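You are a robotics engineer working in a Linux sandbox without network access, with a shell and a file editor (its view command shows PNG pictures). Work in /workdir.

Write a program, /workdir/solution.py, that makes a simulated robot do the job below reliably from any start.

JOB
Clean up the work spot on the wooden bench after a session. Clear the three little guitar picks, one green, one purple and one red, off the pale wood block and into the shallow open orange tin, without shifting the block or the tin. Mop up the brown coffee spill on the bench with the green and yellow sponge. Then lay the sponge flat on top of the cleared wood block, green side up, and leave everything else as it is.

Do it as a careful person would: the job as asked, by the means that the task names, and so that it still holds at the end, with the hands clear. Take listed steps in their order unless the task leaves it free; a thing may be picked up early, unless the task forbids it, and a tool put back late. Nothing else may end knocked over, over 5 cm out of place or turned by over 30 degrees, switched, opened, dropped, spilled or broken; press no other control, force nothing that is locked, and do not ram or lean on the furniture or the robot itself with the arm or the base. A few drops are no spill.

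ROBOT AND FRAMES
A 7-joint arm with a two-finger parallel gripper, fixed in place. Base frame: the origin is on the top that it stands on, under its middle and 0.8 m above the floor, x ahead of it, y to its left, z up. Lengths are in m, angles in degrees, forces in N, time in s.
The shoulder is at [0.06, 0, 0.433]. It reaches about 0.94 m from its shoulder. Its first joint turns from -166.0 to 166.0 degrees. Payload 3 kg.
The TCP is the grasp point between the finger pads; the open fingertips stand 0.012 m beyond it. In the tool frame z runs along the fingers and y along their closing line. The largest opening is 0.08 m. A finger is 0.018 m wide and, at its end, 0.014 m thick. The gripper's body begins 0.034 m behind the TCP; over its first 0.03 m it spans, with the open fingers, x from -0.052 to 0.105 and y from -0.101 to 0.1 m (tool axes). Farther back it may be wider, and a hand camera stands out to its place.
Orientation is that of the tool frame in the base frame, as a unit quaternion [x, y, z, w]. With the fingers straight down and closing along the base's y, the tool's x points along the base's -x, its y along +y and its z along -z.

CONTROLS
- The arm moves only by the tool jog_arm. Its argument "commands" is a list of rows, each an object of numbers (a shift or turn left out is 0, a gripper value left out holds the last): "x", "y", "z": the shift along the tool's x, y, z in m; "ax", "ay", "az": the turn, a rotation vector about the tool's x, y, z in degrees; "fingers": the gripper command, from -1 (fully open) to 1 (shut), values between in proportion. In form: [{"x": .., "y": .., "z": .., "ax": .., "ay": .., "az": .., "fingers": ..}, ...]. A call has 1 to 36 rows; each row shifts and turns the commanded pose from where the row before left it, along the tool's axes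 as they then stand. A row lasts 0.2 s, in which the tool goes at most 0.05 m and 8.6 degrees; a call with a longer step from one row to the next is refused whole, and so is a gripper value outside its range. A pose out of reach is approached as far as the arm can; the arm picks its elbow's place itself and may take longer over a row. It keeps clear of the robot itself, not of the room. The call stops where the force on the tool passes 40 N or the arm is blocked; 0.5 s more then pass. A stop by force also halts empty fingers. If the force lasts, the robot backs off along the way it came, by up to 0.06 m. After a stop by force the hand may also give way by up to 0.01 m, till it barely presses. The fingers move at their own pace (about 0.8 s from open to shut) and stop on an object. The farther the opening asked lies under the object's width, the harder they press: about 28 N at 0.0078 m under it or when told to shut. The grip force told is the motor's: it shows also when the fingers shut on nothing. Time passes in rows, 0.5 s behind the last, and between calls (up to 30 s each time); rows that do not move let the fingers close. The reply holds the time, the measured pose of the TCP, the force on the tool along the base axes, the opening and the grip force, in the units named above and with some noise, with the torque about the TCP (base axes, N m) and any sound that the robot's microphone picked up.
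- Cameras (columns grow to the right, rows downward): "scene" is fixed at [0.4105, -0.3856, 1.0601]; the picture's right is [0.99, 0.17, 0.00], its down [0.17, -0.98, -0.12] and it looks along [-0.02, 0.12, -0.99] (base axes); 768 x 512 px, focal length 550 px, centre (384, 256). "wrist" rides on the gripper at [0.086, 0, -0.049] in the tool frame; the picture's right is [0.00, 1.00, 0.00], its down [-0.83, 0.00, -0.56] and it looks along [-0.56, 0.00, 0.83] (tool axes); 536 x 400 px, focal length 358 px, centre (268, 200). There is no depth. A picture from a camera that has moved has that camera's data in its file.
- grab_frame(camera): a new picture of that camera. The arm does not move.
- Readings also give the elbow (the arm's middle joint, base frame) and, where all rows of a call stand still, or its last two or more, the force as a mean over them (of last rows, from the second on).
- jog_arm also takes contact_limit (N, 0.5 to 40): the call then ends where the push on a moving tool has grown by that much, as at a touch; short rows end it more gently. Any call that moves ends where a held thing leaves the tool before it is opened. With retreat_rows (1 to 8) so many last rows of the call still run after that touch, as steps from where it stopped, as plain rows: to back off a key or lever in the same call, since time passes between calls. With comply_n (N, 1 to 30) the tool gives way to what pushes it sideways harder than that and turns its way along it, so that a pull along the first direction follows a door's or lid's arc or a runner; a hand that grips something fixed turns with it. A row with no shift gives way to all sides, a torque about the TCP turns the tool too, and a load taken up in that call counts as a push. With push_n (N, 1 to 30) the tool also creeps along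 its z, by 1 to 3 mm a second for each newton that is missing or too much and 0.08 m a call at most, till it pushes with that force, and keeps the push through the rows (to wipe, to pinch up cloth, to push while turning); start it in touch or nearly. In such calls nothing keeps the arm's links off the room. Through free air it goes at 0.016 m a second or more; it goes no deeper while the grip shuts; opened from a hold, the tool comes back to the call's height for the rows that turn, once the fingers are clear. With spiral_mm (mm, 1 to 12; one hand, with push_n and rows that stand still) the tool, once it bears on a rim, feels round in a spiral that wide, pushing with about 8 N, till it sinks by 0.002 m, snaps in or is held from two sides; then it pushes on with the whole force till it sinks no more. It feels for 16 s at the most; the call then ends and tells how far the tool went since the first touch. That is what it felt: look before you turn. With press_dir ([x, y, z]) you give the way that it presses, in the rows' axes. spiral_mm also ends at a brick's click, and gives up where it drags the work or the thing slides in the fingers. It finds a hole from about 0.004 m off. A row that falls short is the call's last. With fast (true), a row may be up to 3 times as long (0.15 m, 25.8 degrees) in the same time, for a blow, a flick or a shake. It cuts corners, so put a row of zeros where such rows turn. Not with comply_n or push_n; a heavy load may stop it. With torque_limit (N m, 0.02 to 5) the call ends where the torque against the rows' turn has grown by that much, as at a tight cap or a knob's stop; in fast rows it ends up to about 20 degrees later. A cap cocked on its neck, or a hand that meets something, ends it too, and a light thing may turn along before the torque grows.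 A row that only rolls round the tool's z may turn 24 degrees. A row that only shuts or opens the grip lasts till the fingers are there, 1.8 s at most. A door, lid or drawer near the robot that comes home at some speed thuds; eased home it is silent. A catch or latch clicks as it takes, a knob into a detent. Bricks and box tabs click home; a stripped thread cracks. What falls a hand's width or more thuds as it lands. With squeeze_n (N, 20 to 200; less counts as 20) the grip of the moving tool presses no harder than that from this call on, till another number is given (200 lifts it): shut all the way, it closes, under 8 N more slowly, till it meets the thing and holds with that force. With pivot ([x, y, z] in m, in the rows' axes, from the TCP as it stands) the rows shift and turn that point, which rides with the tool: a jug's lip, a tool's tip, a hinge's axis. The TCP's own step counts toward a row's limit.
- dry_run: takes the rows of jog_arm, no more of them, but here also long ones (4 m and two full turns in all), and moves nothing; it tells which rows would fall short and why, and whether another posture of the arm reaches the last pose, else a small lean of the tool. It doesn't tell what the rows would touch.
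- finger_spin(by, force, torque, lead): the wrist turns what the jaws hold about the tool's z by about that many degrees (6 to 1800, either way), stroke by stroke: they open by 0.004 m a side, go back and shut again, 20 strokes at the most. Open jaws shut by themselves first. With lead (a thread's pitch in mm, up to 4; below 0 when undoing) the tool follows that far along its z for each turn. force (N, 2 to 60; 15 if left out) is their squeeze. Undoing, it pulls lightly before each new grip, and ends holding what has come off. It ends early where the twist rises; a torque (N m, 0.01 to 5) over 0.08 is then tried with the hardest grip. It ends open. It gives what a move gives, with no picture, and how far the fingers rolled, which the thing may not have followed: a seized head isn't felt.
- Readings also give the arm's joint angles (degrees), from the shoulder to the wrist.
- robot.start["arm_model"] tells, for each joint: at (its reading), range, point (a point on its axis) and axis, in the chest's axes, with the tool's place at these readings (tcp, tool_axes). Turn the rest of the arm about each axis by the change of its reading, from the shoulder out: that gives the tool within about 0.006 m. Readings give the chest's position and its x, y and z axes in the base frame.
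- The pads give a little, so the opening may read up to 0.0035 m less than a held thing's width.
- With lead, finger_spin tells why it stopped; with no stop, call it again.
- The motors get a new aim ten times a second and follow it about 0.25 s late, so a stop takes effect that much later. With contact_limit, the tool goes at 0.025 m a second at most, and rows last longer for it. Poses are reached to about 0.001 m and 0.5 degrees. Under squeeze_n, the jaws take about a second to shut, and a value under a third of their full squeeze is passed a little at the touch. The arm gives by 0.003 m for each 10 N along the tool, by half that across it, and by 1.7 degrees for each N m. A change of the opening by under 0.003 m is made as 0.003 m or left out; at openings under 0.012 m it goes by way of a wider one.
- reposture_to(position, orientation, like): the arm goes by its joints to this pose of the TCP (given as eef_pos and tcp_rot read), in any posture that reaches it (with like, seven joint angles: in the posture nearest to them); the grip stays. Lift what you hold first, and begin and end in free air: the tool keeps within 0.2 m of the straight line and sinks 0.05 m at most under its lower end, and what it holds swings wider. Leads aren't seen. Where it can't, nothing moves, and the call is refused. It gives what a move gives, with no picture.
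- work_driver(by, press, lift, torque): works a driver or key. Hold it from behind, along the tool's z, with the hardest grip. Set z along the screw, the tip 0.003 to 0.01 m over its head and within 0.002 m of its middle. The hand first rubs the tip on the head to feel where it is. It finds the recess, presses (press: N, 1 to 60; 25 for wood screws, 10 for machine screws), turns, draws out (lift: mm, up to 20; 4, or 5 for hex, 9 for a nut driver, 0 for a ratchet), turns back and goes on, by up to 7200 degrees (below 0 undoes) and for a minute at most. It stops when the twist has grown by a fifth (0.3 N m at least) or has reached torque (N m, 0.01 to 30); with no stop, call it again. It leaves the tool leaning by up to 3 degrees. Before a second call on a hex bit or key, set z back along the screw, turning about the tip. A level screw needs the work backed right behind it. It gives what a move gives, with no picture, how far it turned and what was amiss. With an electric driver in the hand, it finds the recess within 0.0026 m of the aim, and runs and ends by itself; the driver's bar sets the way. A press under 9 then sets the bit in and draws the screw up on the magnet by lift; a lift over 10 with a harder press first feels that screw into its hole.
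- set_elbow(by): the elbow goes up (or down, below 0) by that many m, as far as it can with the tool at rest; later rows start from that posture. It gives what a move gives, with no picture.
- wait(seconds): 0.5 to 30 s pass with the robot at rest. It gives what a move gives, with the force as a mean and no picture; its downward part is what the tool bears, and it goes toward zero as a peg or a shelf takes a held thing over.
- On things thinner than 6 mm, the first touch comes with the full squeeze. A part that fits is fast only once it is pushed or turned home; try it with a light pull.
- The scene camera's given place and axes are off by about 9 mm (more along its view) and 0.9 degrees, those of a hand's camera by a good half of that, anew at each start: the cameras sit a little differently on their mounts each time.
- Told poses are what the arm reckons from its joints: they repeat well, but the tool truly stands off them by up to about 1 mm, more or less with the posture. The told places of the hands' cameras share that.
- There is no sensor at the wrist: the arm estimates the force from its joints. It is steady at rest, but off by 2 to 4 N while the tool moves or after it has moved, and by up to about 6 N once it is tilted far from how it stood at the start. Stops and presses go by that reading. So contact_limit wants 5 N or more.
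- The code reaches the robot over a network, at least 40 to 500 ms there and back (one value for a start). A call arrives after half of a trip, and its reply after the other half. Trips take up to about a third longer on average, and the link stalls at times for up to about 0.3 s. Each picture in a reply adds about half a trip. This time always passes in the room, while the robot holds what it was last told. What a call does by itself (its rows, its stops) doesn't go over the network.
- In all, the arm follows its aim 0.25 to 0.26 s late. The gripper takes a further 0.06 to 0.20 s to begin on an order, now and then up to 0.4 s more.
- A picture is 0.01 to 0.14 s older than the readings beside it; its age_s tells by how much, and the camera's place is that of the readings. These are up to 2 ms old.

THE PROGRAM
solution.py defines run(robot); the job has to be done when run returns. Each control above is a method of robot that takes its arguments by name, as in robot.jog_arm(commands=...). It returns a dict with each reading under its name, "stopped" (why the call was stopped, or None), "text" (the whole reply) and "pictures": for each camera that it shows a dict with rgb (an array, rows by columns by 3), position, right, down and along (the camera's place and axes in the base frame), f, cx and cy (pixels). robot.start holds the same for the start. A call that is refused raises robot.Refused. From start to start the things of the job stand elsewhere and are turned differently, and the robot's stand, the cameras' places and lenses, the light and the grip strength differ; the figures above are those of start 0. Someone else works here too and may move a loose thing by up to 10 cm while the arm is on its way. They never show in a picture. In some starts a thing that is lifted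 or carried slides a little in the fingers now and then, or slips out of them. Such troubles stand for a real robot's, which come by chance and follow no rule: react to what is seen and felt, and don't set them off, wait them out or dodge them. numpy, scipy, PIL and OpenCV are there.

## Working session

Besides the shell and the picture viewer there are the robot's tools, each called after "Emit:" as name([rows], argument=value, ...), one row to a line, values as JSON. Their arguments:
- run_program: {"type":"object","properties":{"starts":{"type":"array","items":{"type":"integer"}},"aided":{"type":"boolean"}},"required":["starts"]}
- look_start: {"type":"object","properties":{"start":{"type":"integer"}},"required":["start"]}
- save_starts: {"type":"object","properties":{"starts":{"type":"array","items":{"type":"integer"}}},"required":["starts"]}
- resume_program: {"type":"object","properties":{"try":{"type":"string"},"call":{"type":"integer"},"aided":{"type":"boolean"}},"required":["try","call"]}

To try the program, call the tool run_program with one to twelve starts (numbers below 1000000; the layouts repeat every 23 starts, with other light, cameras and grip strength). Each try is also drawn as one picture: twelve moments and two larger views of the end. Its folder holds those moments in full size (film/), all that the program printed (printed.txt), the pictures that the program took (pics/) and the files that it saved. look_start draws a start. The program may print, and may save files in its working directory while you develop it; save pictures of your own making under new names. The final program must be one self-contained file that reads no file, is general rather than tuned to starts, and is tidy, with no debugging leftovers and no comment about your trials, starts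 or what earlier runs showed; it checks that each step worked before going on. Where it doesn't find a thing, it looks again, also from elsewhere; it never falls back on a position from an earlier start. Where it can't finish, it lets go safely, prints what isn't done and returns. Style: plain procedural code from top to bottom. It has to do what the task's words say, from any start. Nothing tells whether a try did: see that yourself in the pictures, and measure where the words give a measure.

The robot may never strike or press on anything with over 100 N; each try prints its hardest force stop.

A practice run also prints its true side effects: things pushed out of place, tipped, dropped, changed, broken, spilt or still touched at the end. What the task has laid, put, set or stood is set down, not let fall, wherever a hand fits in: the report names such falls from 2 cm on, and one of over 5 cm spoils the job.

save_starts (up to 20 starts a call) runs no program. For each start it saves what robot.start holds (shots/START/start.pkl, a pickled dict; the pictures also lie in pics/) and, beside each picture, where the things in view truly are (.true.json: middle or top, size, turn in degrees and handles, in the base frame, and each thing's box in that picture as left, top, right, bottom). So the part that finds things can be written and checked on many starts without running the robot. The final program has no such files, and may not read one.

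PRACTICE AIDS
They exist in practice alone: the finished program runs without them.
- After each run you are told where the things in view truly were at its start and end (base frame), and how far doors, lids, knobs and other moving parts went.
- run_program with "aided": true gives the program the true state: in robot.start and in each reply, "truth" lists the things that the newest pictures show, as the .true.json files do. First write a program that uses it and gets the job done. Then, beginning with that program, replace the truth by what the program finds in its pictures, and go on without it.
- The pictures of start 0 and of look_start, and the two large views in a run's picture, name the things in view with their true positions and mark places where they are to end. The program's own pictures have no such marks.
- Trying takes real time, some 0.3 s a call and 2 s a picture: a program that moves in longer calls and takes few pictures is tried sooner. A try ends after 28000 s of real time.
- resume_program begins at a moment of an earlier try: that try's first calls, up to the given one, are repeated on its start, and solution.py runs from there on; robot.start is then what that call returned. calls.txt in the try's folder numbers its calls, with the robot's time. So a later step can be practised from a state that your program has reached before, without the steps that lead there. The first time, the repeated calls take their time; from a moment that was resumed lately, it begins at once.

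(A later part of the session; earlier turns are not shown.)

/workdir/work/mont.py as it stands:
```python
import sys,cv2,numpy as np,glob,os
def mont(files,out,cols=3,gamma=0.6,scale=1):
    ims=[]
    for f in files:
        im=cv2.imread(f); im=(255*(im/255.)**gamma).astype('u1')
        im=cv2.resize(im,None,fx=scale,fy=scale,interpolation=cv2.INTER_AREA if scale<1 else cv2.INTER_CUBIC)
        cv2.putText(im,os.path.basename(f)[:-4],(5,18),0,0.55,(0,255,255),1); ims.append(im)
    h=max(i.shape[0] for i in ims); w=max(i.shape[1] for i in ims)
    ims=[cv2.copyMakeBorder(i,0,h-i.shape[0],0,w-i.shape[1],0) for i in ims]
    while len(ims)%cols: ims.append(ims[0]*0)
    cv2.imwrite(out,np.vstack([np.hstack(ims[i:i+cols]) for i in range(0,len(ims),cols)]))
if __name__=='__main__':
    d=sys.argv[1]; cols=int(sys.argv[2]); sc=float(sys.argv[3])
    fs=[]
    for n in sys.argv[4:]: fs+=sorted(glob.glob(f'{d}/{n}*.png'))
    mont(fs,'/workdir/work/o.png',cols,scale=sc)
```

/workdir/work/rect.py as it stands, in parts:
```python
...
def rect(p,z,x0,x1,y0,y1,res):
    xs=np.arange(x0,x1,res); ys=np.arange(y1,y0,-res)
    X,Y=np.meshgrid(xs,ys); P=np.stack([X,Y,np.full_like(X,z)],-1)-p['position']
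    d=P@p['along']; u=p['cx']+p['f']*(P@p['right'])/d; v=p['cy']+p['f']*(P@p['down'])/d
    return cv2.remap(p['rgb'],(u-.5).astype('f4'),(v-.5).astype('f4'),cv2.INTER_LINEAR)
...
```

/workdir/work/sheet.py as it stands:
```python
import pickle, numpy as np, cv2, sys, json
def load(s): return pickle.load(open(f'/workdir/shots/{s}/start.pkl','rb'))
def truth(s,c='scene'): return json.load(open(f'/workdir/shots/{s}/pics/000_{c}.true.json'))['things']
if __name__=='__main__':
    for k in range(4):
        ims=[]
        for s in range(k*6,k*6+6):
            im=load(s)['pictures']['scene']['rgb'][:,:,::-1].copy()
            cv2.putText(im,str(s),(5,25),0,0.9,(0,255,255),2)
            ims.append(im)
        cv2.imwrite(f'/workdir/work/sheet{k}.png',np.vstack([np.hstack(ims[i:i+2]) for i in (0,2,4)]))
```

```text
74, 0.046], "size": [0.026, 0.03, 0.002], "yaw": 43.0, "tilt": 0, "foot_top_z": [0.045, 0.047]}, {"name": "orange pick tin", "centre": [0.399, -0.45, 0.01], "size": [0.078, 0.095, 0.02], "yaw": 128.0, "tilt": 0, "foot_top_z": [0.0, 0.02]}, {"name": "guitar pick", "centre": [0.177, -0.358, 0.046], "size": [0.026, 0.03, 0.002], "yaw": 135.0, "tilt": 0, "foot_top_z": [0.045, 0.047]}, {"name": "guitar pick", "centre": [0.135, -0.334, 0.046], "size": [0.026, 0.03, 0.002], "yaw": -52.0, "tilt": 0, "foot_top_z": [0.045, 0.047]}, {"name": "sponge", "centre": [0.244, -0.127, 0.016], "corners": [[0.19, -0.13, 0.003], [0.268, -0.175, 0.029], [0.298, -0.123, 0.003], [0.22, -0.078, 0.003]], "top_z": 0.032}, {"name": "wood block", "centre": [0.175, -0.359, 0.023], "size": [0.16, 0.06, 0.045], "yaw": 135.0, "tilt": 0, "foot_top_z": [0.0, 0.045]}, {"name": "egg shaker", "centre": [0.027, -0.239, 0.02], "size": [0.042, 0.056, 0.039], "yaw": 165.0, "tilt": 0, "foot_top_z": [0.0,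 0.039]}, {"name": "metronome tempo weight", "centre": [-0.111, -0.249, 0.14], "handles": [[-0.11, -0.249, 0.14]], "moves": "slides", "axis": [0.0, 0.0, 1.0], "now": 0.04, "shut_open": [0.0, 0.075]}, {"name": "metronome release switch", "centre": [-0.093, -0.231, 0.036], "handles": [[-0.091, -0.23, 0.028]], "moves": "turns", "axis": [-0.71, 0.71, 0.0], "pivot": [-0.094, -0.232, 0.036], "now": -7.0, "shut_open": [-7.0, 7.0]}, {"name": "metronome pendulum", "centre": [-0.115, -0.253, 0.047], "moves": "turns", "axis": [-0.71, -0.71, 0.0], "pivot": [-0.115, -0.253, 0.062], "now": -0.0, "shut_open": [-32.0, 32.0]}, {"name": "backup drive copy key", "centre": [-0.033, -0.436, 0.053], "handles": [[-0.033, -0.436, 0.056]], "moves": "slides", "axis": [0.0, 0.0, -1.0], "now": -0.0, "shut_open": [0.0, 0.002]}, {"name": "backup drive erase key", "centre": [-0.083, -0.387, 0.053], "handles": [[-0.083, -0.387, 0.056]], "moves": "slides", "axis": [0.0, 0.0, -1.0], "now": -0.0, "shut_open": [0.0, 0.002]}, {"name": "metronome", "centre": [-0.138, -0.276, 0.11], "size": [0.116, 0.115, 0.22], "yaw": 135.0, "tilt": 0, "foot_top_z": [0.0, 0.22]}, {"name": "rechargeable cell", "centre": [0.321, -0.548, 0.006], "size": [0.013, 0.05, 0.013], "yaw": 135.0, "tilt": 0, "foot_top_z": [0.0, 0.013]}, {"name": "rechargeable cell", "centre": [0.347, -0.574, 0.006], "size": [0.013, 0.05, 0.013], "yaw": 135.0, "tilt": 0, "foot_top_z": [0.0, 0.013]}]
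{'stopped': None, 'every row is in reach': '', 'pictures': {}} every row is in reach

start 14: the program ran to its end; ended at 22 s after 17 calls; force stops 0; side effects: none; picture: runs/006_start14/film.png
truly, at the start (base frame, m): guitar pick middle [0.533, 0.145, 0.046], turned 171.0 degrees; orange pick tin middle [0.433, -0.013, 0.01], turned 35.0 degrees; guitar pick middle [0.502, 0.128, 0.046], turned 0.0 degrees; guitar pick middle [0.568, 0.123, 0.046], turned 64.0 degrees; sponge middle [0.803, 0.022, 0.016]; wood block middle [0.502, 0.13, 0.023], turned 0.0 degrees
truly, at the end (base frame, m): guitar pick middle [0.533, 0.145, 0.046], turned 171.0 degrees; orange pick tin middle [0.433, -0.013, 0.01], turned 35.0 degrees; guitar pick middle [0.502, 0.128, 0.046], turned 0.0 degrees; guitar pick middle [0.568, 0.123, 0.046], turned 64.0 degrees; sponge middle [0.803, 0.022, 0.016]; wood block middle [0.502, 0.13, 0.023], turned 0.0 degrees; egg shaker middle [0.692, 0.15, 0.02], turned 30.0 degrees; metronome tempo weight middle [0.782, 0.255, 0.14], slid to 0.04 (shut 0.0, open 0.075); metronome release switch middle [0.782, 0.229, 0.036], turned to -7.0 degrees (shut -7.0, open 7.0); metronome pendulum middle [0.782, 0.26, 0.047], turned to -0.0 degrees (shut -32.0, open 32.0); metronome middle [0.782, 0.293, 0.11], turned 0.0 degrees; backup drive erase key middle [0.485, 0.332, 0.053], slid to -0.0 (shut 0.0, open 0.002)
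truly, parts that move: backup drive erase key slides from 0 (shut) to 2 (open) mm: -0 at the start, -0 to -0 on the way, -0 at the end; backup drive copy key slides from 0 (shut) to 2 (open) mm: -0 at the start, -0 to -0 on the way, -0 at the end; metronome tempo weight slides from 0 (shut) to 75 (open) mm: 40 at the start, 40 to 40 on the way, 40 at the end; metronome release switch turns from -7 (shut) to 7 (open) degrees: -7 at the start, -7 to -7 on the way, -7 at the end; metronome pendulum turns from -32 (shut) to 32 (open) degrees: -0 at the start, -0 to -0 on the way, -0 at the end
", "centre": [0.782, 0.26, 0.047], "moves": "turns", "axis": [0.0, 1.0, 0.0], "pivot": [0.782, 0.26, 0.062], "now": -0.0, "shut_open": [-32.0, 32.0]}, {"name": "metronome", "centre": [0.782, 0.293, 0.11], "size": [0.116, 0.115, 0.22], "yaw": 0.0, "tilt": 0, "foot_top_z": [0.0, 0.22]}, {"name": "backup drive erase key", "centre": [0.485, 0.332, 0.053], "handles": [[0.485, 0.332, 0.056]], "moves": "slides", "axis": [0.0, 0.0, -1.0], "now": -0.0, "shut_open": [0.0, 0.002]}]
PIC scene [{"name": "guitar pick", "centre": [0.533, 0.145, 0.046], "size": [0.026, 0.03, 0.002], "yaw": 171.0, "tilt": 0, "foot_top_z": [0.045, 0.047]}, {"name": "orange pick tin", "centre": [0.433, -0.013, 0.01], "size": [0.078, 0.095, 0.02], "yaw": 35.0, "tilt": 0, "foot_top_z": [0.0, 0.02]}, {"name": "guitar pick", "centre": [0.502, 0.128, 0.046], "size": [0.026, 0.03, 0.002], "yaw": 0.0, "tilt": 0, "foot_top_z": [0.045, 0.047]}, {"name": "guitar pick", "centre": [0.568, 0.123, 0.046], "size": [0.026, 0.03, 0.002], "yaw": 64.0, "tilt": 0, "foot_top_z": [0.045, 0.047]}, {"name": "sponge", "centre": [0.803, 0.022, 0.016], "corners": [[0.805, 0.076, 0.029], [0.754, 0.044, 0.003], [0.801, -0.032, 0.003], [0.852, 0.0,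 0.017]], "top_z": 0.032}, {"name": "wood block", "centre": [0.502, 0.13, 0.023], "size": [0.16, 0.06, 0.045], "yaw": 0.0, "tilt": 0, "foot_top_z": [0.0, 0.045]}, {"name": "egg shaker", "centre": [0.692, 0.15, 0.02], "size": [0.042, 0.056, 0.039], "yaw": 30.0, "tilt": 0, "foot_top_z": [0.0, 0.039]}, {"name": "metronome tempo weight", "centre": [0.782, 0.255, 0.14], "handles": [[0.782, 0.254, 0.14]], "moves": "slides", "axis": [0.0, 0.0, 1.0], "now": 0.04, "shut_open": [0.0, 0.075]}, {"name": "metronome release switch", "centre": [0.782, 0.229, 0.036], "handles": [[0.782, 0.227, 0.028]], "moves": "turns", "axis": [1.0, 0.0, 0.0], "pivot": [0.782, 0.231, 0.036], "now": -7.0, "shut_open": [-7.0, 7.0]}, {"name": "metronome pendulum", "centre": [0.782, 0.26, 0.047], "moves": "turns", "axis": [0.0, 1.0, 0.0], "pivot": [0.782, 0.26, 0.062], "now": -0.0, "shut_open": [-32.0, 32.0]}, {"name": "metronome", "centre": [0.782, 0.293, 0.11], "size": [0.116, 0.115, 0.22], "yaw": 0.0, "tilt": 0, "foot_top_z": [0.0, 0.22]}, {"name": "backup drive erase key", "centre": [0.485, 0.332, 0.053], "handles": [[0.485, 0.332, 0.056]], "moves": "slides", "axis": [0.0, 0.0, -1.0], "now": -0.0, "shut_open": [0.0, 0.002]}]
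{'stopped': None, 'every row is in reach': '', 'pictures': {}} every row is in reach

start 16: the program ran to its end; ended at 22 s after 17 calls; force stops 0; side effects: none; picture: runs/006_start16/film.png
truly, at the start (base frame, m): guitar pick middle [0.386, -0.205, 0.046], turned -45.0 degrees; orange pick tin middle [0.366, -0.088, 0.01], turned -36.0 degrees; guitar pick middle [0.422, -0.24, 0.046], turned -45.0 degrees; guitar pick middle [0.44, -0.269, 0.046], turned 35.0 degrees; sponge middle [0.51, -0.623, 0.016]; wood block middle [0.423, -0.239, 0.023], turned -45.0 degrees; backup drive copy key middle [0.528, -0.058, 0.053], slid to -0.0 (shut 0.0, open 0.002); backup drive erase key middle [0.578, -0.108, 0.053], slid to -0.0 (shut 0.0, open 0.002); backup drive middle [0.594, -0.042, 0.025], turned -45.0 degrees; rechargeable cell middle [0.277, -0.05, 0.006], turned -45.0 degrees; mug middle [0.452, 0.184, 0.048], turned -5.0 degrees; rechargeable cell middle [0.251, -0.024, 0.006], turned -45.0 degrees; backup drive plug middle [0.812, 0.077, 0.15], turned -45.0 degrees; rechargeable cell middle [0.226, 0.001, 0.006], turned -45.0 degrees; backup drive cord middle [0.753, 0.057, 0.034]; rechargeable cell middle [0.2, 0.027, 0.006], turned -45.0 degrees
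truly, at the end (base frame, m): guitar pick middle [0.386, -0.205, 0.046], turned -45.0 degrees; orange pick tin middle [0.366, -0.088, 0.01], turned -36.0 degrees; guitar pick middle [0.422, -0.24, 0.046], turned -45.0 degrees; guitar pick middle [0.44, -0.269, 0.046], turned 35.0 degrees; sponge middle [0.51, -0.623, 0.016]; wood block middle [0.423, -0.239, 0.023], turned -45.0 degrees; egg shaker middle [0.571, -0.359, 0.02], turned -15.0 degrees
truly, parts that move: backup drive copy key slides from 0 (shut) to 2 (open) mm: -0 at the start, -0 to -0 on the way, -0 at the end; backup drive erase key slides from 0 (shut) to 2 (open) mm: -0 at the start, -0 to -0 on the way, -0 at the end; metronome release switch turns from -7 (shut) to 7 (open) degrees: -7 at the start, -7 to -7 on the way, -7 at the end; metronome pendulum turns from -32 (shut) to 32 (open) degrees: -0 at the start, -0 to -0 on the way, -0 at the end
, "tilt": 0, "foot_top_z": [0.0, 0.05]}, {"name": "mug", "centre": [0.452, 0.184, 0.048], "size": [0.116, 0.078, 0.095], "yaw": -5.0, "tilt": 0, "foot_top_z": [0.0, 0.095], "handles": [[0.506, 0.179, 0.056]]}, {"name": "cell tester", "centre": [0.161, 0.122, 0.014], "size": [0.1, 0.09, 0.028], "yaw": -45.0, "tilt": 0, "foot_top_z": [0.0, 0.028]}, {"name": "egg shaker", "centre": [0.571, -0.359, 0.02], "size": [0.042, 0.056, 0.039], "yaw": -15.0, "tilt": 0, "foot_top_z": [0.0, 0.039]}]
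go [ 0.445 -0.534  0.172] 180.0 err [-0.8 -0.4  0.4] [ 0.41 -0.21 -0.35] [-33.5, 42.3, -22.8, 100.6, 23.5, 42.1, -14.2] None
PIC sponge [{"name": "orange pick tin", "centre": [0.366, -0.088, 0.01], "size": [0.078, 0.095, 0.02], "yaw": -36.0, "tilt": 0, "foot_top_z": [0.0, 0.02]}, {"name": "guitar pick", "centre": [0.44, -0.269, 0.046], "size": [0.026, 0.03, 0.002], "yaw": 35.0, "tilt": 0, "foot_top_z": [0.045, 0.047]}, {"name": "sponge", "centre": [0.51, -0.623, 0.016], "corners": [[0.564, -0.622, 0.003], [0.489, -0.573, 0.003], [0.456, -0.623, 0.003], [0.531, -0.672, 0.029]], "top_z": 0.032}, {"name": "wood block", "centre": [0.423, -0.239, 0.023], "size": [0.16, 0.06, 0.045], "yaw": -45.0, "tilt": 0, "foot_top_z": [0.0, 0.045]}, {"name": "egg shaker", "centre": [0.571, -0.359, 0.02], "size": [0.042, 0.056, 0.039], "yaw": -15.0, "tilt": 0, "foot_top_z": [0.0, 0.039]}]
PIC scene [{"name": "guitar pick", "centre": [0.386, -0.205, 0.046], "size": [0.026, 0.03, 0.002], "yaw": -45.0, "tilt": 0, "foot_top_z": [0.045, 0.047]}, {"name": "orange pick tin", "centre": [0.366, -0.088, 0.01], "size": [0.078, 0.095, 0.02], "yaw": -36.0, "tilt": 0, "foot_top_z": [0.0, 0.02]}, {"name": "guitar pick", "centre": [0.422, -0.24, 0.046], "size": [0.026, 0.03, 0.002], "yaw": -45.0, "tilt": 0, "foot_top_z": [0.045, 0.047]}, {"name": "guitar pick", "centre": [0.44, -0.269, 0.046], "size": [0.026, 0.03, 0.002], "yaw": 35.0, "tilt": 0, "foot_top_z": [0.045, 0.047]}, {"name": "sponge", "centre": [0.51, -0.623, 0.016], "corners": [[0.564, -0.622, 0.003], [0.489, -0.573, 0.003], [0.456, -0.623, 0.003], [0.531, -0.672, 0.029]], "top_z": 0.032}, {"name": "wood block", "centre": [0.423, -0.239, 0.023], "size": [0.16, 0.06, 0.045], "yaw": -45.0, "tilt": 0, "foot_top_z": [0.0, 0.045]}, {"name": "egg shaker",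 "centre": [0.571, -0.359, 0.02], "size": [0.042, 0.056, 0.039], "yaw": -15.0, "tilt": 0, "foot_top_z": [0.0, 0.039]}]
{'stopped': None, 'every row is in reach': '', 'pictures': {}} every row is in reach

start 18: the program ran to its end; ended at 29 s after 17 calls; force stops 0; side effects: none; picture: runs/006_start18/film.png
truly, at the start (base frame, m): guitar pick middle [0.353, 0.143, 0.046], turned -140.0 degrees; orange pick tin middle [0.108, 0.269, 0.01], turned 39.0 degrees; guitar pick middle [0.382, 0.128, 0.046], turned 0.0 degrees; guitar pick middle [0.408, 0.127, 0.046], turned -109.0 degrees; sponge middle [0.61, 0.037, 0.016]; wood block middle [0.382, 0.13, 0.023], turned 0.0 degrees; backup drive copy key middle [0.365, 0.332, 0.053], slid to -0.0 (shut 0.0, open 0.002); mug middle [0.14, 0.45, 0.048], turned 40.0 degrees; backup drive middle [0.4, 0.39, 0.025], turned 0.0 degrees; backup drive erase key middle [0.435, 0.332, 0.053], slid to -0.0 (shut 0.0, open 0.002); backup drive plug middle [0.47, 0.629, 0.15], turned 0.0 degrees; backup drive cord middle [0.442, 0.573, 0.034]; rechargeable cell middle [0.145, 0.161, 0.006], turned 0.0 degrees; cell charger refresh key middle [-0.04, 0.366, 0.033], slid to -0.0 (shut 0.0, open 0.002); cell charger middle [-0.08, 0.41, 0.015], turned 0.0 degrees; cell tester middle [-0.058, 0.2, 0.014], turned 0.0 degrees
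truly, at the end (base frame, m): guitar pick middle [0.353, 0.143, 0.046], turned -140.0 degrees; orange pick tin middle [0.108, 0.269, 0.01], turned 39.0 degrees; guitar pick middle [0.382, 0.128, 0.046], turned 0.0 degrees; guitar pick middle [0.408, 0.127, 0.046], turned -109.0 degrees; sponge middle [0.61, 0.037, 0.016]; wood block middle [0.382, 0.13, 0.023], turned 0.0 degrees; egg shaker middle [0.572, 0.15, 0.02], turned 30.0 degrees; metronome tempo weight middle [0.662, 0.255, 0.14], slid to 0.04 (shut 0.0, open 0.075); metronome release switch middle [0.662, 0.229, 0.036], turned to -7.0 degrees (shut -7.0, open 7.0); metronome pendulum middle [0.662, 0.26, 0.047], turned to -0.0 degrees (shut -32.0, open 32.0); metronome middle [0.662, 0.293, 0.11], turned 0.0 degrees; metronome winding key middle [0.735, 0.312, 0.04], turned to 0.0 degrees (shut 0.0, open 360.0); backup drive middle [0.4, 0.39, 0.025], turned 0.0 degrees
truly, parts that move: backup drive copy key slides from 0 (shut) to 2 (open) mm: -0 at the start, -0 to -0 on the way, -0 at the end; backup drive erase key slides from 0 (shut) to 2 (open) mm: -0 at the start, -0 to -0 on the way, -0 at the end; cell charger refresh key slides from 0 (shut) to 2 (open) mm: -0 at the start, -0 to -0 on the way, -0 at the end; metronome tempo weight slides from 0 (shut) to 75 (open) mm: 40 at the start, 40 to 40 on the way, 40 at the end; metronome release switch turns from -7 (shut) to 7 (open) degrees: -7 at the start, -7 to -7 on the way, -7 at the end; metronome pendulum turns from -32 (shut) to 32 (open) degrees: -0 at the start, -0 to -0 on the way, -0 at the end; metronome winding key turns from 0 (shut) to 360 (open) degrees: 0 at the start, 0 to 0 on the way, 0 at the end
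backup drive copy key", "centre": [0.365, 0.332, 0.053], "handles": [[0.365, 0.332, 0.056]], "moves": "slides", "axis": [0.0, 0.0, -1.0], "now": -0.0, "shut_open": [0.0, 0.002]}, {"name": "backup drive", "centre": [0.4, 0.39, 0.025], "size": [0.13, 0.17, 0.05], "yaw": 0.0, "tilt": 0, "foot_top_z": [0.0, 0.05]}]
PIC scene [{"name": "guitar pick", "centre": [0.353, 0.143, 0.046], "size": [0.026, 0.03, 0.002], "yaw": -140.0, "tilt": 0, "foot_top_z": [0.045, 0.047]}, {"name": "orange pick tin", "centre": [0.108, 0.269, 0.01], "size": [0.078, 0.095, 0.02], "yaw": 39.0, "tilt": 0, "foot_top_z": [0.0, 0.02]}, {"name": "guitar pick", "centre": [0.382, 0.128, 0.046], "size": [0.026, 0.03, 0.002], "yaw": 0.0, "tilt": 0, "foot_top_z": [0.045, 0.047]}, {"name": "guitar pick", "centre": [0.408, 0.127, 0.046], "size": [0.026, 0.03, 0.002], "yaw": -109.0, "tilt": 0, "foot_top_z": [0.045, 0.047]}, {"name": "sponge", "centre": [0.61, 0.037, 0.016], "corners": [[0.638, 0.083, 0.003], [0.557, 0.045, 0.003], [0.582, -0.009, 0.003], [0.663, 0.029, 0.017]], "top_z": 0.032}, {"name": "wood block", "centre": [0.382, 0.13, 0.023], "size": [0.16, 0.06, 0.045], "yaw": 0.0, "tilt": 0, "foot_top_z": [0.0, 0.045]}, {"name": "egg shaker", "centre": [0.572, 0.15, 0.02], "size": [0.042, 0.056, 0.039], "yaw": 30.0, "tilt": 0, "foot_top_z": [0.0, 0.039]}, {"name": "metronome tempo weight", "centre": [0.662, 0.255, 0.14], "handles": [[0.662, 0.254, 0.14]], "moves": "slides", "axis": [0.0, 0.0, 1.0], "now": 0.04, "shut_open": [0.0, 0.075]}, {"name": "metronome release switch", "centre": [0.662, 0.229, 0.036], "handles": [[0.662, 0.227, 0.028]], "moves": "turns", "axis": [1.0, 0.0, 0.0], "pivot": [0.662, 0.231, 0.036], "now": -7.0, "shut_open": [-7.0, 7.0]}, {"name": "metronome pendulum", "centre": [0.662, 0.26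, 0.047], "moves": "turns", "axis": [0.0, 1.0, 0.0], "pivot": [0.662, 0.26, 0.062], "now": -0.0, "shut_open": [-32.0, 32.0]}, {"name": "metronome", "centre": [0.662, 0.293, 0.11], "size": [0.116, 0.115, 0.22], "yaw": 0.0, "tilt": 0, "foot_top_z": [0.0, 0.22]}, {"name": "metronome winding key", "centre": [0.735, 0.312, 0.04], "handles": [[0.739, 0.312, 0.04]], "moves": "turns", "axis": [-1.0, 0.0, 0.0], "pivot": [0.715, 0.312, 0.04], "now": 0.0, "shut_open": [0.0, 360.0]}, {"name": "backup drive", "centre": [0.4, 0.39, 0.025], "size": [0.13, 0.17, 0.05], "yaw": 0.0, "tilt": 0, "foot_top_z": [0.0, 0.05]}]
{'stopped': None, 'every row is in reach': '', 'pictures': {}} every row is in reach

start 19: the program ran to its end; ended at 23 s after 17 calls; force stops 0; side effects: none; picture: runs/006_start19/film.png
truly, at the start (base frame, m): guitar pick middle [0.39, 0.123, 0.046], turned -107.0 degrees; orange pick tin middle [0.282, 0.124, 0.01], turned 175.0 degrees; guitar pick middle [0.43, 0.128, 0.046], turned 0.0 degrees; guitar pick middle [0.461, 0.118, 0.046], turned 173.0 degrees; sponge middle [0.712, 0.015, 0.016]; wood block middle [0.43, 0.13, 0.023], turned 0.0 degrees; backup drive copy key middle [0.415, 0.332, 0.053], slid to -0.0 (shut 0.0, open 0.002); backup drive erase key middle [0.485, 0.332, 0.053], slid to -0.0 (shut 0.0, open 0.002); steel bookend middle [0.453, 0.54, 0.541], turned 0.0 degrees; backup drive middle [0.45, 0.39, 0.025], turned 0.0 degrees; CD case middle [0.411, 0.534, 0.543], turned 0.0 degrees; CD case middle [0.422, 0.537, 0.543], turned 0.0 degrees; CD case middle [0.4, 0.536, 0.543], turned 0.0 degrees; metronome tempo weight middle [0.71, 0.255, 0.14], slid to 0.04 (shut 0.0, open 0.075); backup drive plug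 middle [0.52, 0.629, 0.15], turned 0.0 degrees; metronome middle [0.71, 0.293, 0.11], turned 0.0 degrees
truly, at the end (base frame, m): guitar pick middle [0.39, 0.123, 0.046], turned -107.0 degrees; orange pick tin middle [0.282, 0.124, 0.01], turned 175.0 degrees; guitar pick middle [0.43, 0.128, 0.046], turned 0.0 degrees; guitar pick middle [0.461, 0.118, 0.046], turned 173.0 degrees; sponge middle [0.712, 0.015, 0.016]; wood block middle [0.43, 0.13, 0.023], turned 0.0 degrees; egg shaker middle [0.62, 0.15, 0.02], turned 30.0 degrees; metronome middle [0.71, 0.293, 0.11], turned 0.0 degrees; metronome winding key middle [0.783, 0.312, 0.04], turned to 0.0 degrees (shut 0.0, open 360.0); backup drive erase key middle [0.485, 0.332, 0.053], slid to -0.0 (shut 0.0, open 0.002)
truly, parts that move: backup drive copy key slides from 0 (shut) to 2 (open) mm: -0 at the start, -0 to -0 on the way, -0 at the end; backup drive erase key slides from 0 (shut) to 2 (open) mm: -0 at the start, -0 to -0 on the way, -0 at the end; metronome tempo weight slides from 0 (shut) to 75 (open) mm: 40 at the start, 40 to 40 on the way, 40 at the end; metronome release switch turns from -7 (shut) to 7 (open) degrees: -7 at the start, -7 to -7 on the way, -7 at the end; metronome pendulum turns from -32 (shut) to 32 (open) degrees: -0 at the start, -0 to -0 on the way, -0 at the end; metronome winding key turns from 0 (shut) to 360 (open) degrees: 0 at the start, 0 to 0 on the way, 0 at the end
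7], "moves": "turns", "axis": [0.0, 1.0, 0.0], "pivot": [0.71, 0.26, 0.062], "now": -0.0, "shut_open": [-32.0, 32.0]}, {"name": "metronome", "centre": [0.71, 0.293, 0.11], "size": [0.116, 0.115, 0.22], "yaw": 0.0, "tilt": 0, "foot_top_z": [0.0, 0.22]}, {"name": "metronome winding key", "centre": [0.783, 0.312, 0.04], "handles": [[0.787, 0.312, 0.04]], "moves": "turns", "axis": [-1.0, 0.0, 0.0], "pivot": [0.763, 0.312, 0.04], "now": 0.0, "shut_open": [0.0, 360.0]}, {"name": "backup drive erase key", "centre": [0.485, 0.332, 0.053], "handles": [[0.485, 0.332, 0.056]], "moves": "slides", "axis": [0.0, 0.0, -1.0], "now": -0.0, "shut_open": [0.0, 0.002]}, {"name": "backup drive copy key", "centre": [0.415, 0.332, 0.053], "handles": [[0.415, 0.332, 0.056]], "moves": "slides", "axis": [0.0, 0.0, -1.0], "now": -0.0, "shut_open": [0.0, 0.002]}]
PIC scene [{"name": "guitar pick", "centre": [0.39, 0.123, 0.046], "size": [0.026, 0.03, 0.002], "yaw": -107.0, "tilt": 0, "foot_top_z": [0.045, 0.047]}, {"name": "orange pick tin", "centre": [0.282, 0.124, 0.01], "size": [0.078, 0.095, 0.02], "yaw": 175.0, "tilt": 0, "foot_top_z": [0.0, 0.02]}, {"name": "guitar pick", "centre": [0.43, 0.128, 0.046], "size": [0.026, 0.03, 0.002], "yaw": 0.0, "tilt": 0, "foot_top_z": [0.045, 0.047]}, {"name": "guitar pick", "centre": [0.461, 0.118, 0.046], "size": [0.026, 0.03, 0.002], "yaw": 173.0, "tilt": 0, "foot_top_z": [0.045, 0.047]}, {"name": "sponge", "centre": [0.712, 0.015, 0.016], "corners": [[0.691, 0.065, 0.017], [0.674, -0.024, 0.003], [0.733, -0.034, 0.017], [0.75, 0.054, 0.029]], "top_z": 0.032}, {"name": "wood block", "centre": [0.43, 0.13, 0.023], "size": [0.16, 0.06, 0.045], "yaw": 0.0, "tilt": 0, "foot_top_z": [0.0, 0.045]}, {"name": "egg shaker", "centre": [0.62, 0.15, 0.02], "size": [0.042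, 0.056, 0.039], "yaw": 30.0, "tilt": 0, "foot_top_z": [0.0, 0.039]}, {"name": "metronome", "centre": [0.71, 0.293, 0.11], "size": [0.116, 0.115, 0.22], "yaw": 0.0, "tilt": 0, "foot_top_z": [0.0, 0.22]}, {"name": "metronome winding key", "centre": [0.783, 0.312, 0.04], "handles": [[0.787, 0.312, 0.04]], "moves": "turns", "axis": [-1.0, 0.0, 0.0], "pivot": [0.763, 0.312, 0.04], "now": 0.0, "shut_open": [0.0, 360.0]}, {"name": "backup drive erase key", "centre": [0.485, 0.332, 0.053], "handles": [[0.485, 0.332, 0.056]], "moves": "slides", "axis": [0.0, 0.0, -1.0], "now": -0.0, "shut_open": [0.0, 0.002]}]
{'stopped': None, 'every row is in reach': '', 'pictures': {}} every row is in reach

start 22: the program ran to its end; ended at 19 s after 17 calls; force stops 0; side effects: none; picture: runs/006_start22/film.png
truly, at the start (base frame, m): guitar pick middle [0.58, 0.104, 0.046], turned -29.0 degrees; orange pick tin middle [0.622, -0.031, 0.01], turned 43.0 degrees; guitar pick middle [0.6, 0.089, 0.046], turned 0.0 degrees; guitar pick middle [0.643, 0.078, 0.046], turned 128.0 degrees; sponge middle [0.92, 0.054, 0.016]; wood block middle [0.6, 0.091, 0.023], turned 0.0 degrees; rechargeable cell middle [0.363, 0.122, 0.006], turned 0.0 degrees; rechargeable cell middle [0.327, 0.122, 0.006], turned 0.0 degrees
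truly, at the end (base frame, m): guitar pick middle [0.58, 0.104, 0.046], turned -29.0 degrees; orange pick tin middle [0.622, -0.031, 0.01], turned 43.0 degrees; guitar pick middle [0.6, 0.089, 0.046], turned 0.0 degrees; guitar pick middle [0.643, 0.078, 0.046], turned 128.0 degrees; sponge middle [0.92, 0.054, 0.016]; wood block middle [0.6, 0.091, 0.023], turned 0.0 degrees; egg shaker middle [0.79, 0.111, 0.02], turned 30.0 degrees; metronome tempo weight middle [0.88, 0.216, 0.14], slid to 0.04 (shut 0.0, open 0.075); metronome release switch middle [0.88, 0.19, 0.036], turned to -7.0 degrees (shut -7.0, open 7.0); metronome pendulum middle [0.88, 0.221, 0.047], turned to -0.0 degrees (shut -32.0, open 32.0); metronome middle [0.88, 0.254, 0.11], turned 0.0 degrees; backup drive erase key middle [0.685, 0.332, 0.053], slid to -0.0 (shut 0.0, open 0.002); backup drive copy key middle [0.615, 0.332, 0.053], slid to -0.0 (shut 0.0, open 0.002); backup drive middle [0.65, 0.39, 0.025], turned 0.0 degrees; rechargeable cell middle [0.363, 0.122, 0.006], turned 0.0 degrees; rechargeable cell middle [0.327, 0.122, 0.006], turned 0.0 degrees
truly, parts that move: backup drive copy key slides from 0 (shut) to 2 (open) mm: -0 at the start, -0 to -0 on the way, -0 at the end; metronome tempo weight slides from 0 (shut) to 75 (open) mm: 40 at the start, 40 to 40 on the way, 40 at the end; backup drive erase key slides from 0 (shut) to 2 (open) mm: -0 at the start, -0 to -0 on the way, -0 at the end; metronome release switch turns from -7 (shut) to 7 (open) degrees: -7 at the start, -7 to -7 on the way, -7 at the end; metronome pendulum turns from -32 (shut) to 32 (open) degrees: -0 at the start, -0 to -0 on the way, -0 at the end
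3, 0.002], "yaw": 0.0, "tilt": 4, "foot_top_z": [0.044, 0.048]}, {"name": "guitar pick", "centre": [0.643, 0.078, 0.046], "size": [0.026, 0.03, 0.002], "yaw": 128.0, "tilt": 0, "foot_top_z": [0.045, 0.047]}, {"name": "sponge", "centre": [0.92, 0.054, 0.016], "corners": [[0.898, 0.103, 0.003], [0.866, 0.053, 0.003], [0.942, 0.005, 0.017], [0.974, 0.055, 0.003]], "top_z": 0.032}, {"name": "wood block", "centre": [0.6, 0.091, 0.023], "size": [0.16, 0.06, 0.045], "yaw": 0.0, "tilt": 0, "foot_top_z": [0.0, 0.045]}, {"name": "egg shaker", "centre": [0.79, 0.111, 0.02], "size": [0.042, 0.056, 0.039], "yaw": 30.0, "tilt": 0, "foot_top_z": [0.0, 0.039]}, {"name": "metronome tempo weight", "centre": [0.88, 0.216, 0.14], "handles": [[0.88, 0.215, 0.14]], "moves": "slides", "axis": [0.0, 0.0, 1.0], "now": 0.04, "shut_open": [0.0, 0.075]}, {"name": "metronome release switch", "centre": [0.88, 0.19, 0.036], "handles": [[0.88, 0.188, 0.028]], "moves": "turns", "axis": [1.0, 0.0, 0.0], "pivot": [0.88, 0.192, 0.036], "now": -7.0, "shut_open": [-7.0, 7.0]}, {"name": "metronome pendulum", "centre": [0.88, 0.221, 0.047], "moves": "turns", "axis": [0.0, 1.0, 0.0], "pivot": [0.88, 0.221, 0.062], "now": -0.0, "shut_open": [-32.0, 32.0]}, {"name": "metronome", "centre": [0.88, 0.254, 0.11], "size": [0.116, 0.115, 0.22], "yaw": 0.0, "tilt": 0, "foot_top_z": [0.0, 0.22]}, {"name": "backup drive erase key", "centre": [0.685, 0.332, 0.053], "handles": [[0.685, 0.332, 0.056]], "moves": "slides", "axis": [0.0, 0.0, -1.0], "now": -0.0, "shut_open": [0.0, 0.002]}, {"name": "backup drive copy key", "centre": [0.615, 0.332, 0.053], "handles": [[0.615, 0.332, 0.056]], "moves": "slides", "axis": [0.0, 0.0, -1.0], "now": -0.0, "shut_open": [0.0, 0.002]}, {"name": "backup drive", "centre": [0.65, 0.39, 0.025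], "size": [0.13, 0.17, 0.05], "yaw": 0.0, "tilt": 0, "foot_top_z": [0.0, 0.05]}, {"name": "rechargeable cell", "centre": [0.363, 0.122, 0.006], "size": [0.013, 0.05, 0.013], "yaw": 0.0, "tilt": 0, "foot_top_z": [0.0, 0.013]}, {"name": "rechargeable cell", "centre": [0.327, 0.122, 0.006], "size": [0.013, 0.05, 0.013], "yaw": 0.0, "tilt": 0, "foot_top_z": [0.0, 0.013]}]
{'stopped': None, 'would fall short': 'row 5, 6, 7 (row 5: the arm is stretched; short by 0.016 m and 0.0 degrees; no clear posture reaches the last pose from here)', 'pictures': {}} would fall short: row 5, 6, 7 (row 5: the arm is stretched; short by 0.016 m and 0.0 degrees; no clear posture reaches the last pose from here)
```

```bash
cd /workdir; ls runs; for d in runs/*_start{0,10,22}; do echo $d; grep -v PIC $d/printed.txt | cut -c1-600; done
```

```text
003_start8
004_start8
005_start8
006_start0
006_start1
006_start10
006_start12
006_start14
006_start16
006_start18
006_start19
006_start22
006_start5
runs/006_start0
go [ 0.465 -0.242  0.28 ] 180 err [0.2 0.  1. ] [-0.08  0.14 -0.1 ] [-45.7, 1.3, 14.8, 142.2, -0.9, 36.7, 0.8] None
go [ 0.423 -0.217  0.196] 180.0 err [0.7 0.4 0.6] [-0.08  0.14  0.01] [-44.7, 8.1, 12.9, 151.7, -5.3, 20.6, 3.8] None
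go [ 0.474 -0.223  0.156] 92.37935891359584 err [ 0.9 -0.6  1.4] [ 0.1   0.06 -0.29] [-26.9, 19.7, -1.1, 141.9, 1.5, 18.6, 86.8] None
go [ 0.454 -0.261  0.156] 272.6201599610238 err [-0.  -0.3  0.9] [-0.21  0.14 -0.32] [-69.3, 24.0, 30.7, 140.0, -33.8, 22.5, -67.9] None
go [ 0.47  -0.241  0.116] 224.54022304248022 err [ 0.5 -1.1  0.5] [ 0.2   0.26 -0.13] [-53.4, 29.1, 17.8, 137.6, -30.6, 17.0, -22.2] None
go [ 0.465 -0.242  0.18 ] 225 err [ 0.3 -0.2  0.2] [ 0.01 -0.11  0.11] [-60.9, 18.3, 26.8, 141.8, -21.1, 23.0, -29.9] None
go [ 0.285 -0.205  0.16 ] 277.8990734861842 err [-0.1  1.   1.2] [-0.1  -0.05  0.02] [-81.2, 4.6, 31.6, 170.9, -24.8, 5.6, -80.6] None
go [ 0.554 -0.435  0.172] 180.0 err [-0.6 -0.9  1.3] [-0.04 -0.11 -0.23] [-52.2, 39.9, 11.6, 101.5, -11.5, 39.7, 7.3] None
{'stopped': None, 'would fall short': 'row 6 (row 6: the arm is stretched; short by 0.024 m and 0.0 degrees; no clear posture reaches the last pose from here)', 'pictures': {}} would fall short: row 6 (row 6: the arm is stretched; short by 0.024 m and 0.0 degrees; no clear posture reaches the last pose from here)
runs/006_start10
go [0.341 0.084 0.28 ] 180 err [-0.6 -0.3 -0.2] [ 0.23  0.03 -0.09] [36.4, -32.6, -26.3, 173.4, -22.1, 38.6, 14.8] None
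go [0.294 0.07  0.196] 180.0 err [29.6  9.3 54.4] [0.11 0.02 0.04] [61.5, -43.6, -62.6, 173.8, -57.2, 46.6, 37.3] None
go [0.333 0.104 0.156] 90.77872884879903 err [30.8  9.1 54.9] [-0.09  0.06 -0.55] [72.3, -13.1, -61.0, 168.1, -32.9, 21.6, 111.9] None
go [0.347 0.063 0.156] 274.21024845847865 err [30.7  8.9 54.5] [0.16 0.02 0.03] [83.2, -35.0, -86.7, 163.8, -65.3, 38.8, -49.9] None
go [0.344 0.089 0.116] 224.26400255601146 err [30.6  9.5 54. ] [-0.06  0.1  -0.46] [115.8, -15.5, -112.5, 163.6, -54.4, 17.7, -5.6] None
go [0.341 0.084 0.18 ] 225 err [30.2  8.8 54.5] [ 0.06 -0.1  -0.15] [74.5, -28.9, -70.8, 166.1, -51.3, 35.7, -9.9] None
go [0.371 0.276 0.16 ] 180.0 err [30.9  9.  54.4] [ 0.11  0.04 -0.52] [151.1, -18.8, -116.4, 146.2, -35.0, 29.9, 23.6] None
go [0.254 0.17  0.172] 279.3141069392419 err [34.9 12.9 54.3] [-0.15 -0.07 -3.38] [91.0, -32.2, -69.2, 170.8, -57.2, 36.5, -60.6] None
{'stopped': None, 'would fall short': 'row 5, 6, 7, 8, 9, 10, 11, 12 (row 5: joint 4 at its end (1 is at the shoulder); short by 0.004 m and 2.0 degrees; another posture of the arm reaches the last pose)', 'pictures': {}} would fall short: row 5, 6, 7, 8, 9, 10, 11, 12 (row 5: joint 4 at its end (1 is at the shoulder); short by 0.004 m and 2.0 degrees; another posture of the arm reaches the last pose)
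runs/006_start22
go [0.6   0.091 0.28 ] 180 err [0.1 0.7 0.4] [-0.24  0.1  -0.16] [-3.2, 12.5, 13.0, 127.1, -4.5, 41.0, 3.5] None
go [0.552 0.083 0.196] 180.0 err [ 0.1 -0.4  0.5] [-0.11 -0.01 -0.16] [-2.6, 16.8, 11.2, 137.5, -7.5, 26.2, 5.5] None
go [0.595 0.112 0.156] 92.74304712921435 err [0.7 0.2 0.5] [-0.3  -0.2  -0.35] [17.7, 27.7, -5.3, 127.0, 5.2, 25.4, 84.1] None
go [0.604 0.07  0.156] 272.2577881793042 err [ 0.5 -0.5  0.7] [-0.16 -0.01  0.09] [-22.9, 31.8, 27.9, 125.2, -30.5, 29.5, -71.4] None
go [0.603 0.095 0.116] 224.60343921231853 err [ 0.9 -0.1  0.3] [ 0.   -0.26 -0.46] [-8.3, 35.5, 15.9, 123.5, -23.7, 23.6, -27.5] None
go [0.6   0.091 0.18 ] 225 err [ 0.1 -1.2  0.3] [-0.1  -0.31 -0.31] [-12.6, 26.2, 20.7, 127.0, -18.8, 29.3, -31.6] None
go [ 0.58  -0.029  0.16 ] 179.99999999999997 err [ 0.1 -1.  -0.1] [-0.11  0.   -0.28] [-13.2, 24.7, 8.9, 132.1, -9.5, 23.7, 7.0] None
go [0.717 0.041 0.172] 180.0 err [ 0.2 -0.4  0.3] [-0.23  0.11 -0.16] [-5.9, 39.9, 10.2, 101.3, -10.6, 39.8, 6.8] None
{'stopped': None, 'would fall short': 'row 5, 6, 7 (row 5: the arm is stretched; short by 0.016 m and 0.0 degrees; no clear posture reaches the last pose from here)', 'pictures': {}} would fall short: row 5, 6, 7 (row 5: the arm is stretched; short by 0.016 m and 0.0 degrees; no clear posture reaches the last pose from here)
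```

```bash
cd /workdir
cd work; cat > stats.py <<'E'
from sheet import *
import matplotlib
E
python3 - <<'E'
from sheet import *
def chroma(rgb):
    L=np.log(cv2.GaussianBlur(rgb.astype('f4'),(0,0),1.0)+4); return L[...,0]-L[...,1],L[...,1]-L[...,2],L.mean(2)
rows={}
for s in range(40):
    p=load(s)['pictures']['scene']; a,b,l=chroma(p['rgb'])
    for t in truth(s):
        if t['name'] in('guitar pick','orange pick tin','sponge','cell tester','mug','egg shaker'):
            x0,y0,x1,y1=t['box']; x,y=(x0+x1)//2,(y0+y1)//2; r=int(max(x1-x0,y1-y0)*0.7)+2
            if not(3<x<764 and 3<y<508): continue
            ring=[(int(y+r*np.sin(k)),int(x+r*np.cos(k))) for k in np.arange(0,6.28,.2)]; ring=tuple(np.array([q for q in ring if 0<=q[0]<512 and 0<=q[1]<768]).T)
            f=[np.median(c[y-2:y+3,x-2:x+3]) for c in(a,b,l)]; g=[np.median(c[ring]) for c in(a,b,l)]
            n=t['name']; d=np.array(f)-g
            if n=='guitar pick': n+=' g' if d[0]<-.1 and d[1]>-.25 else ' r' if d[0]>.05 else ' p'
            rows.setdefault(n,[]).append([*d,*g])
for n,v in rows.items():
    v=np.array(v); print(n,len(v)); print(np.percentile(v,[0,10,50,90,100],axis=0).T.round(2).tolist())
E
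```

```text
Traceback (most recent call last):
  File "<stdin>", line 9, in <module>
KeyError: 'box'
```

```bash
cd /workdir/work; ls ../runs/006_start0/pics | grep png | tr '\n' ' '; python3 - <<'E'
from mont import *
fs=[]
for s in (0,1,14,16,18,22):
    w=sorted(glob.glob(f'/workdir/runs/006_start{s}/pics/*wrist.png')); fs+=[w[1],w[2],w[4],w[5],w[6]]
mont(fs,'o.png',5,0.7,0.56)
E
```

```text
000_scene.png 000_wrist.png 003_wrist.png 006_wrist.png 009_wrist.png 011_wrist.png 012_scene.png 015_wrist.png 018_wrist.png 019_scene.png 
```

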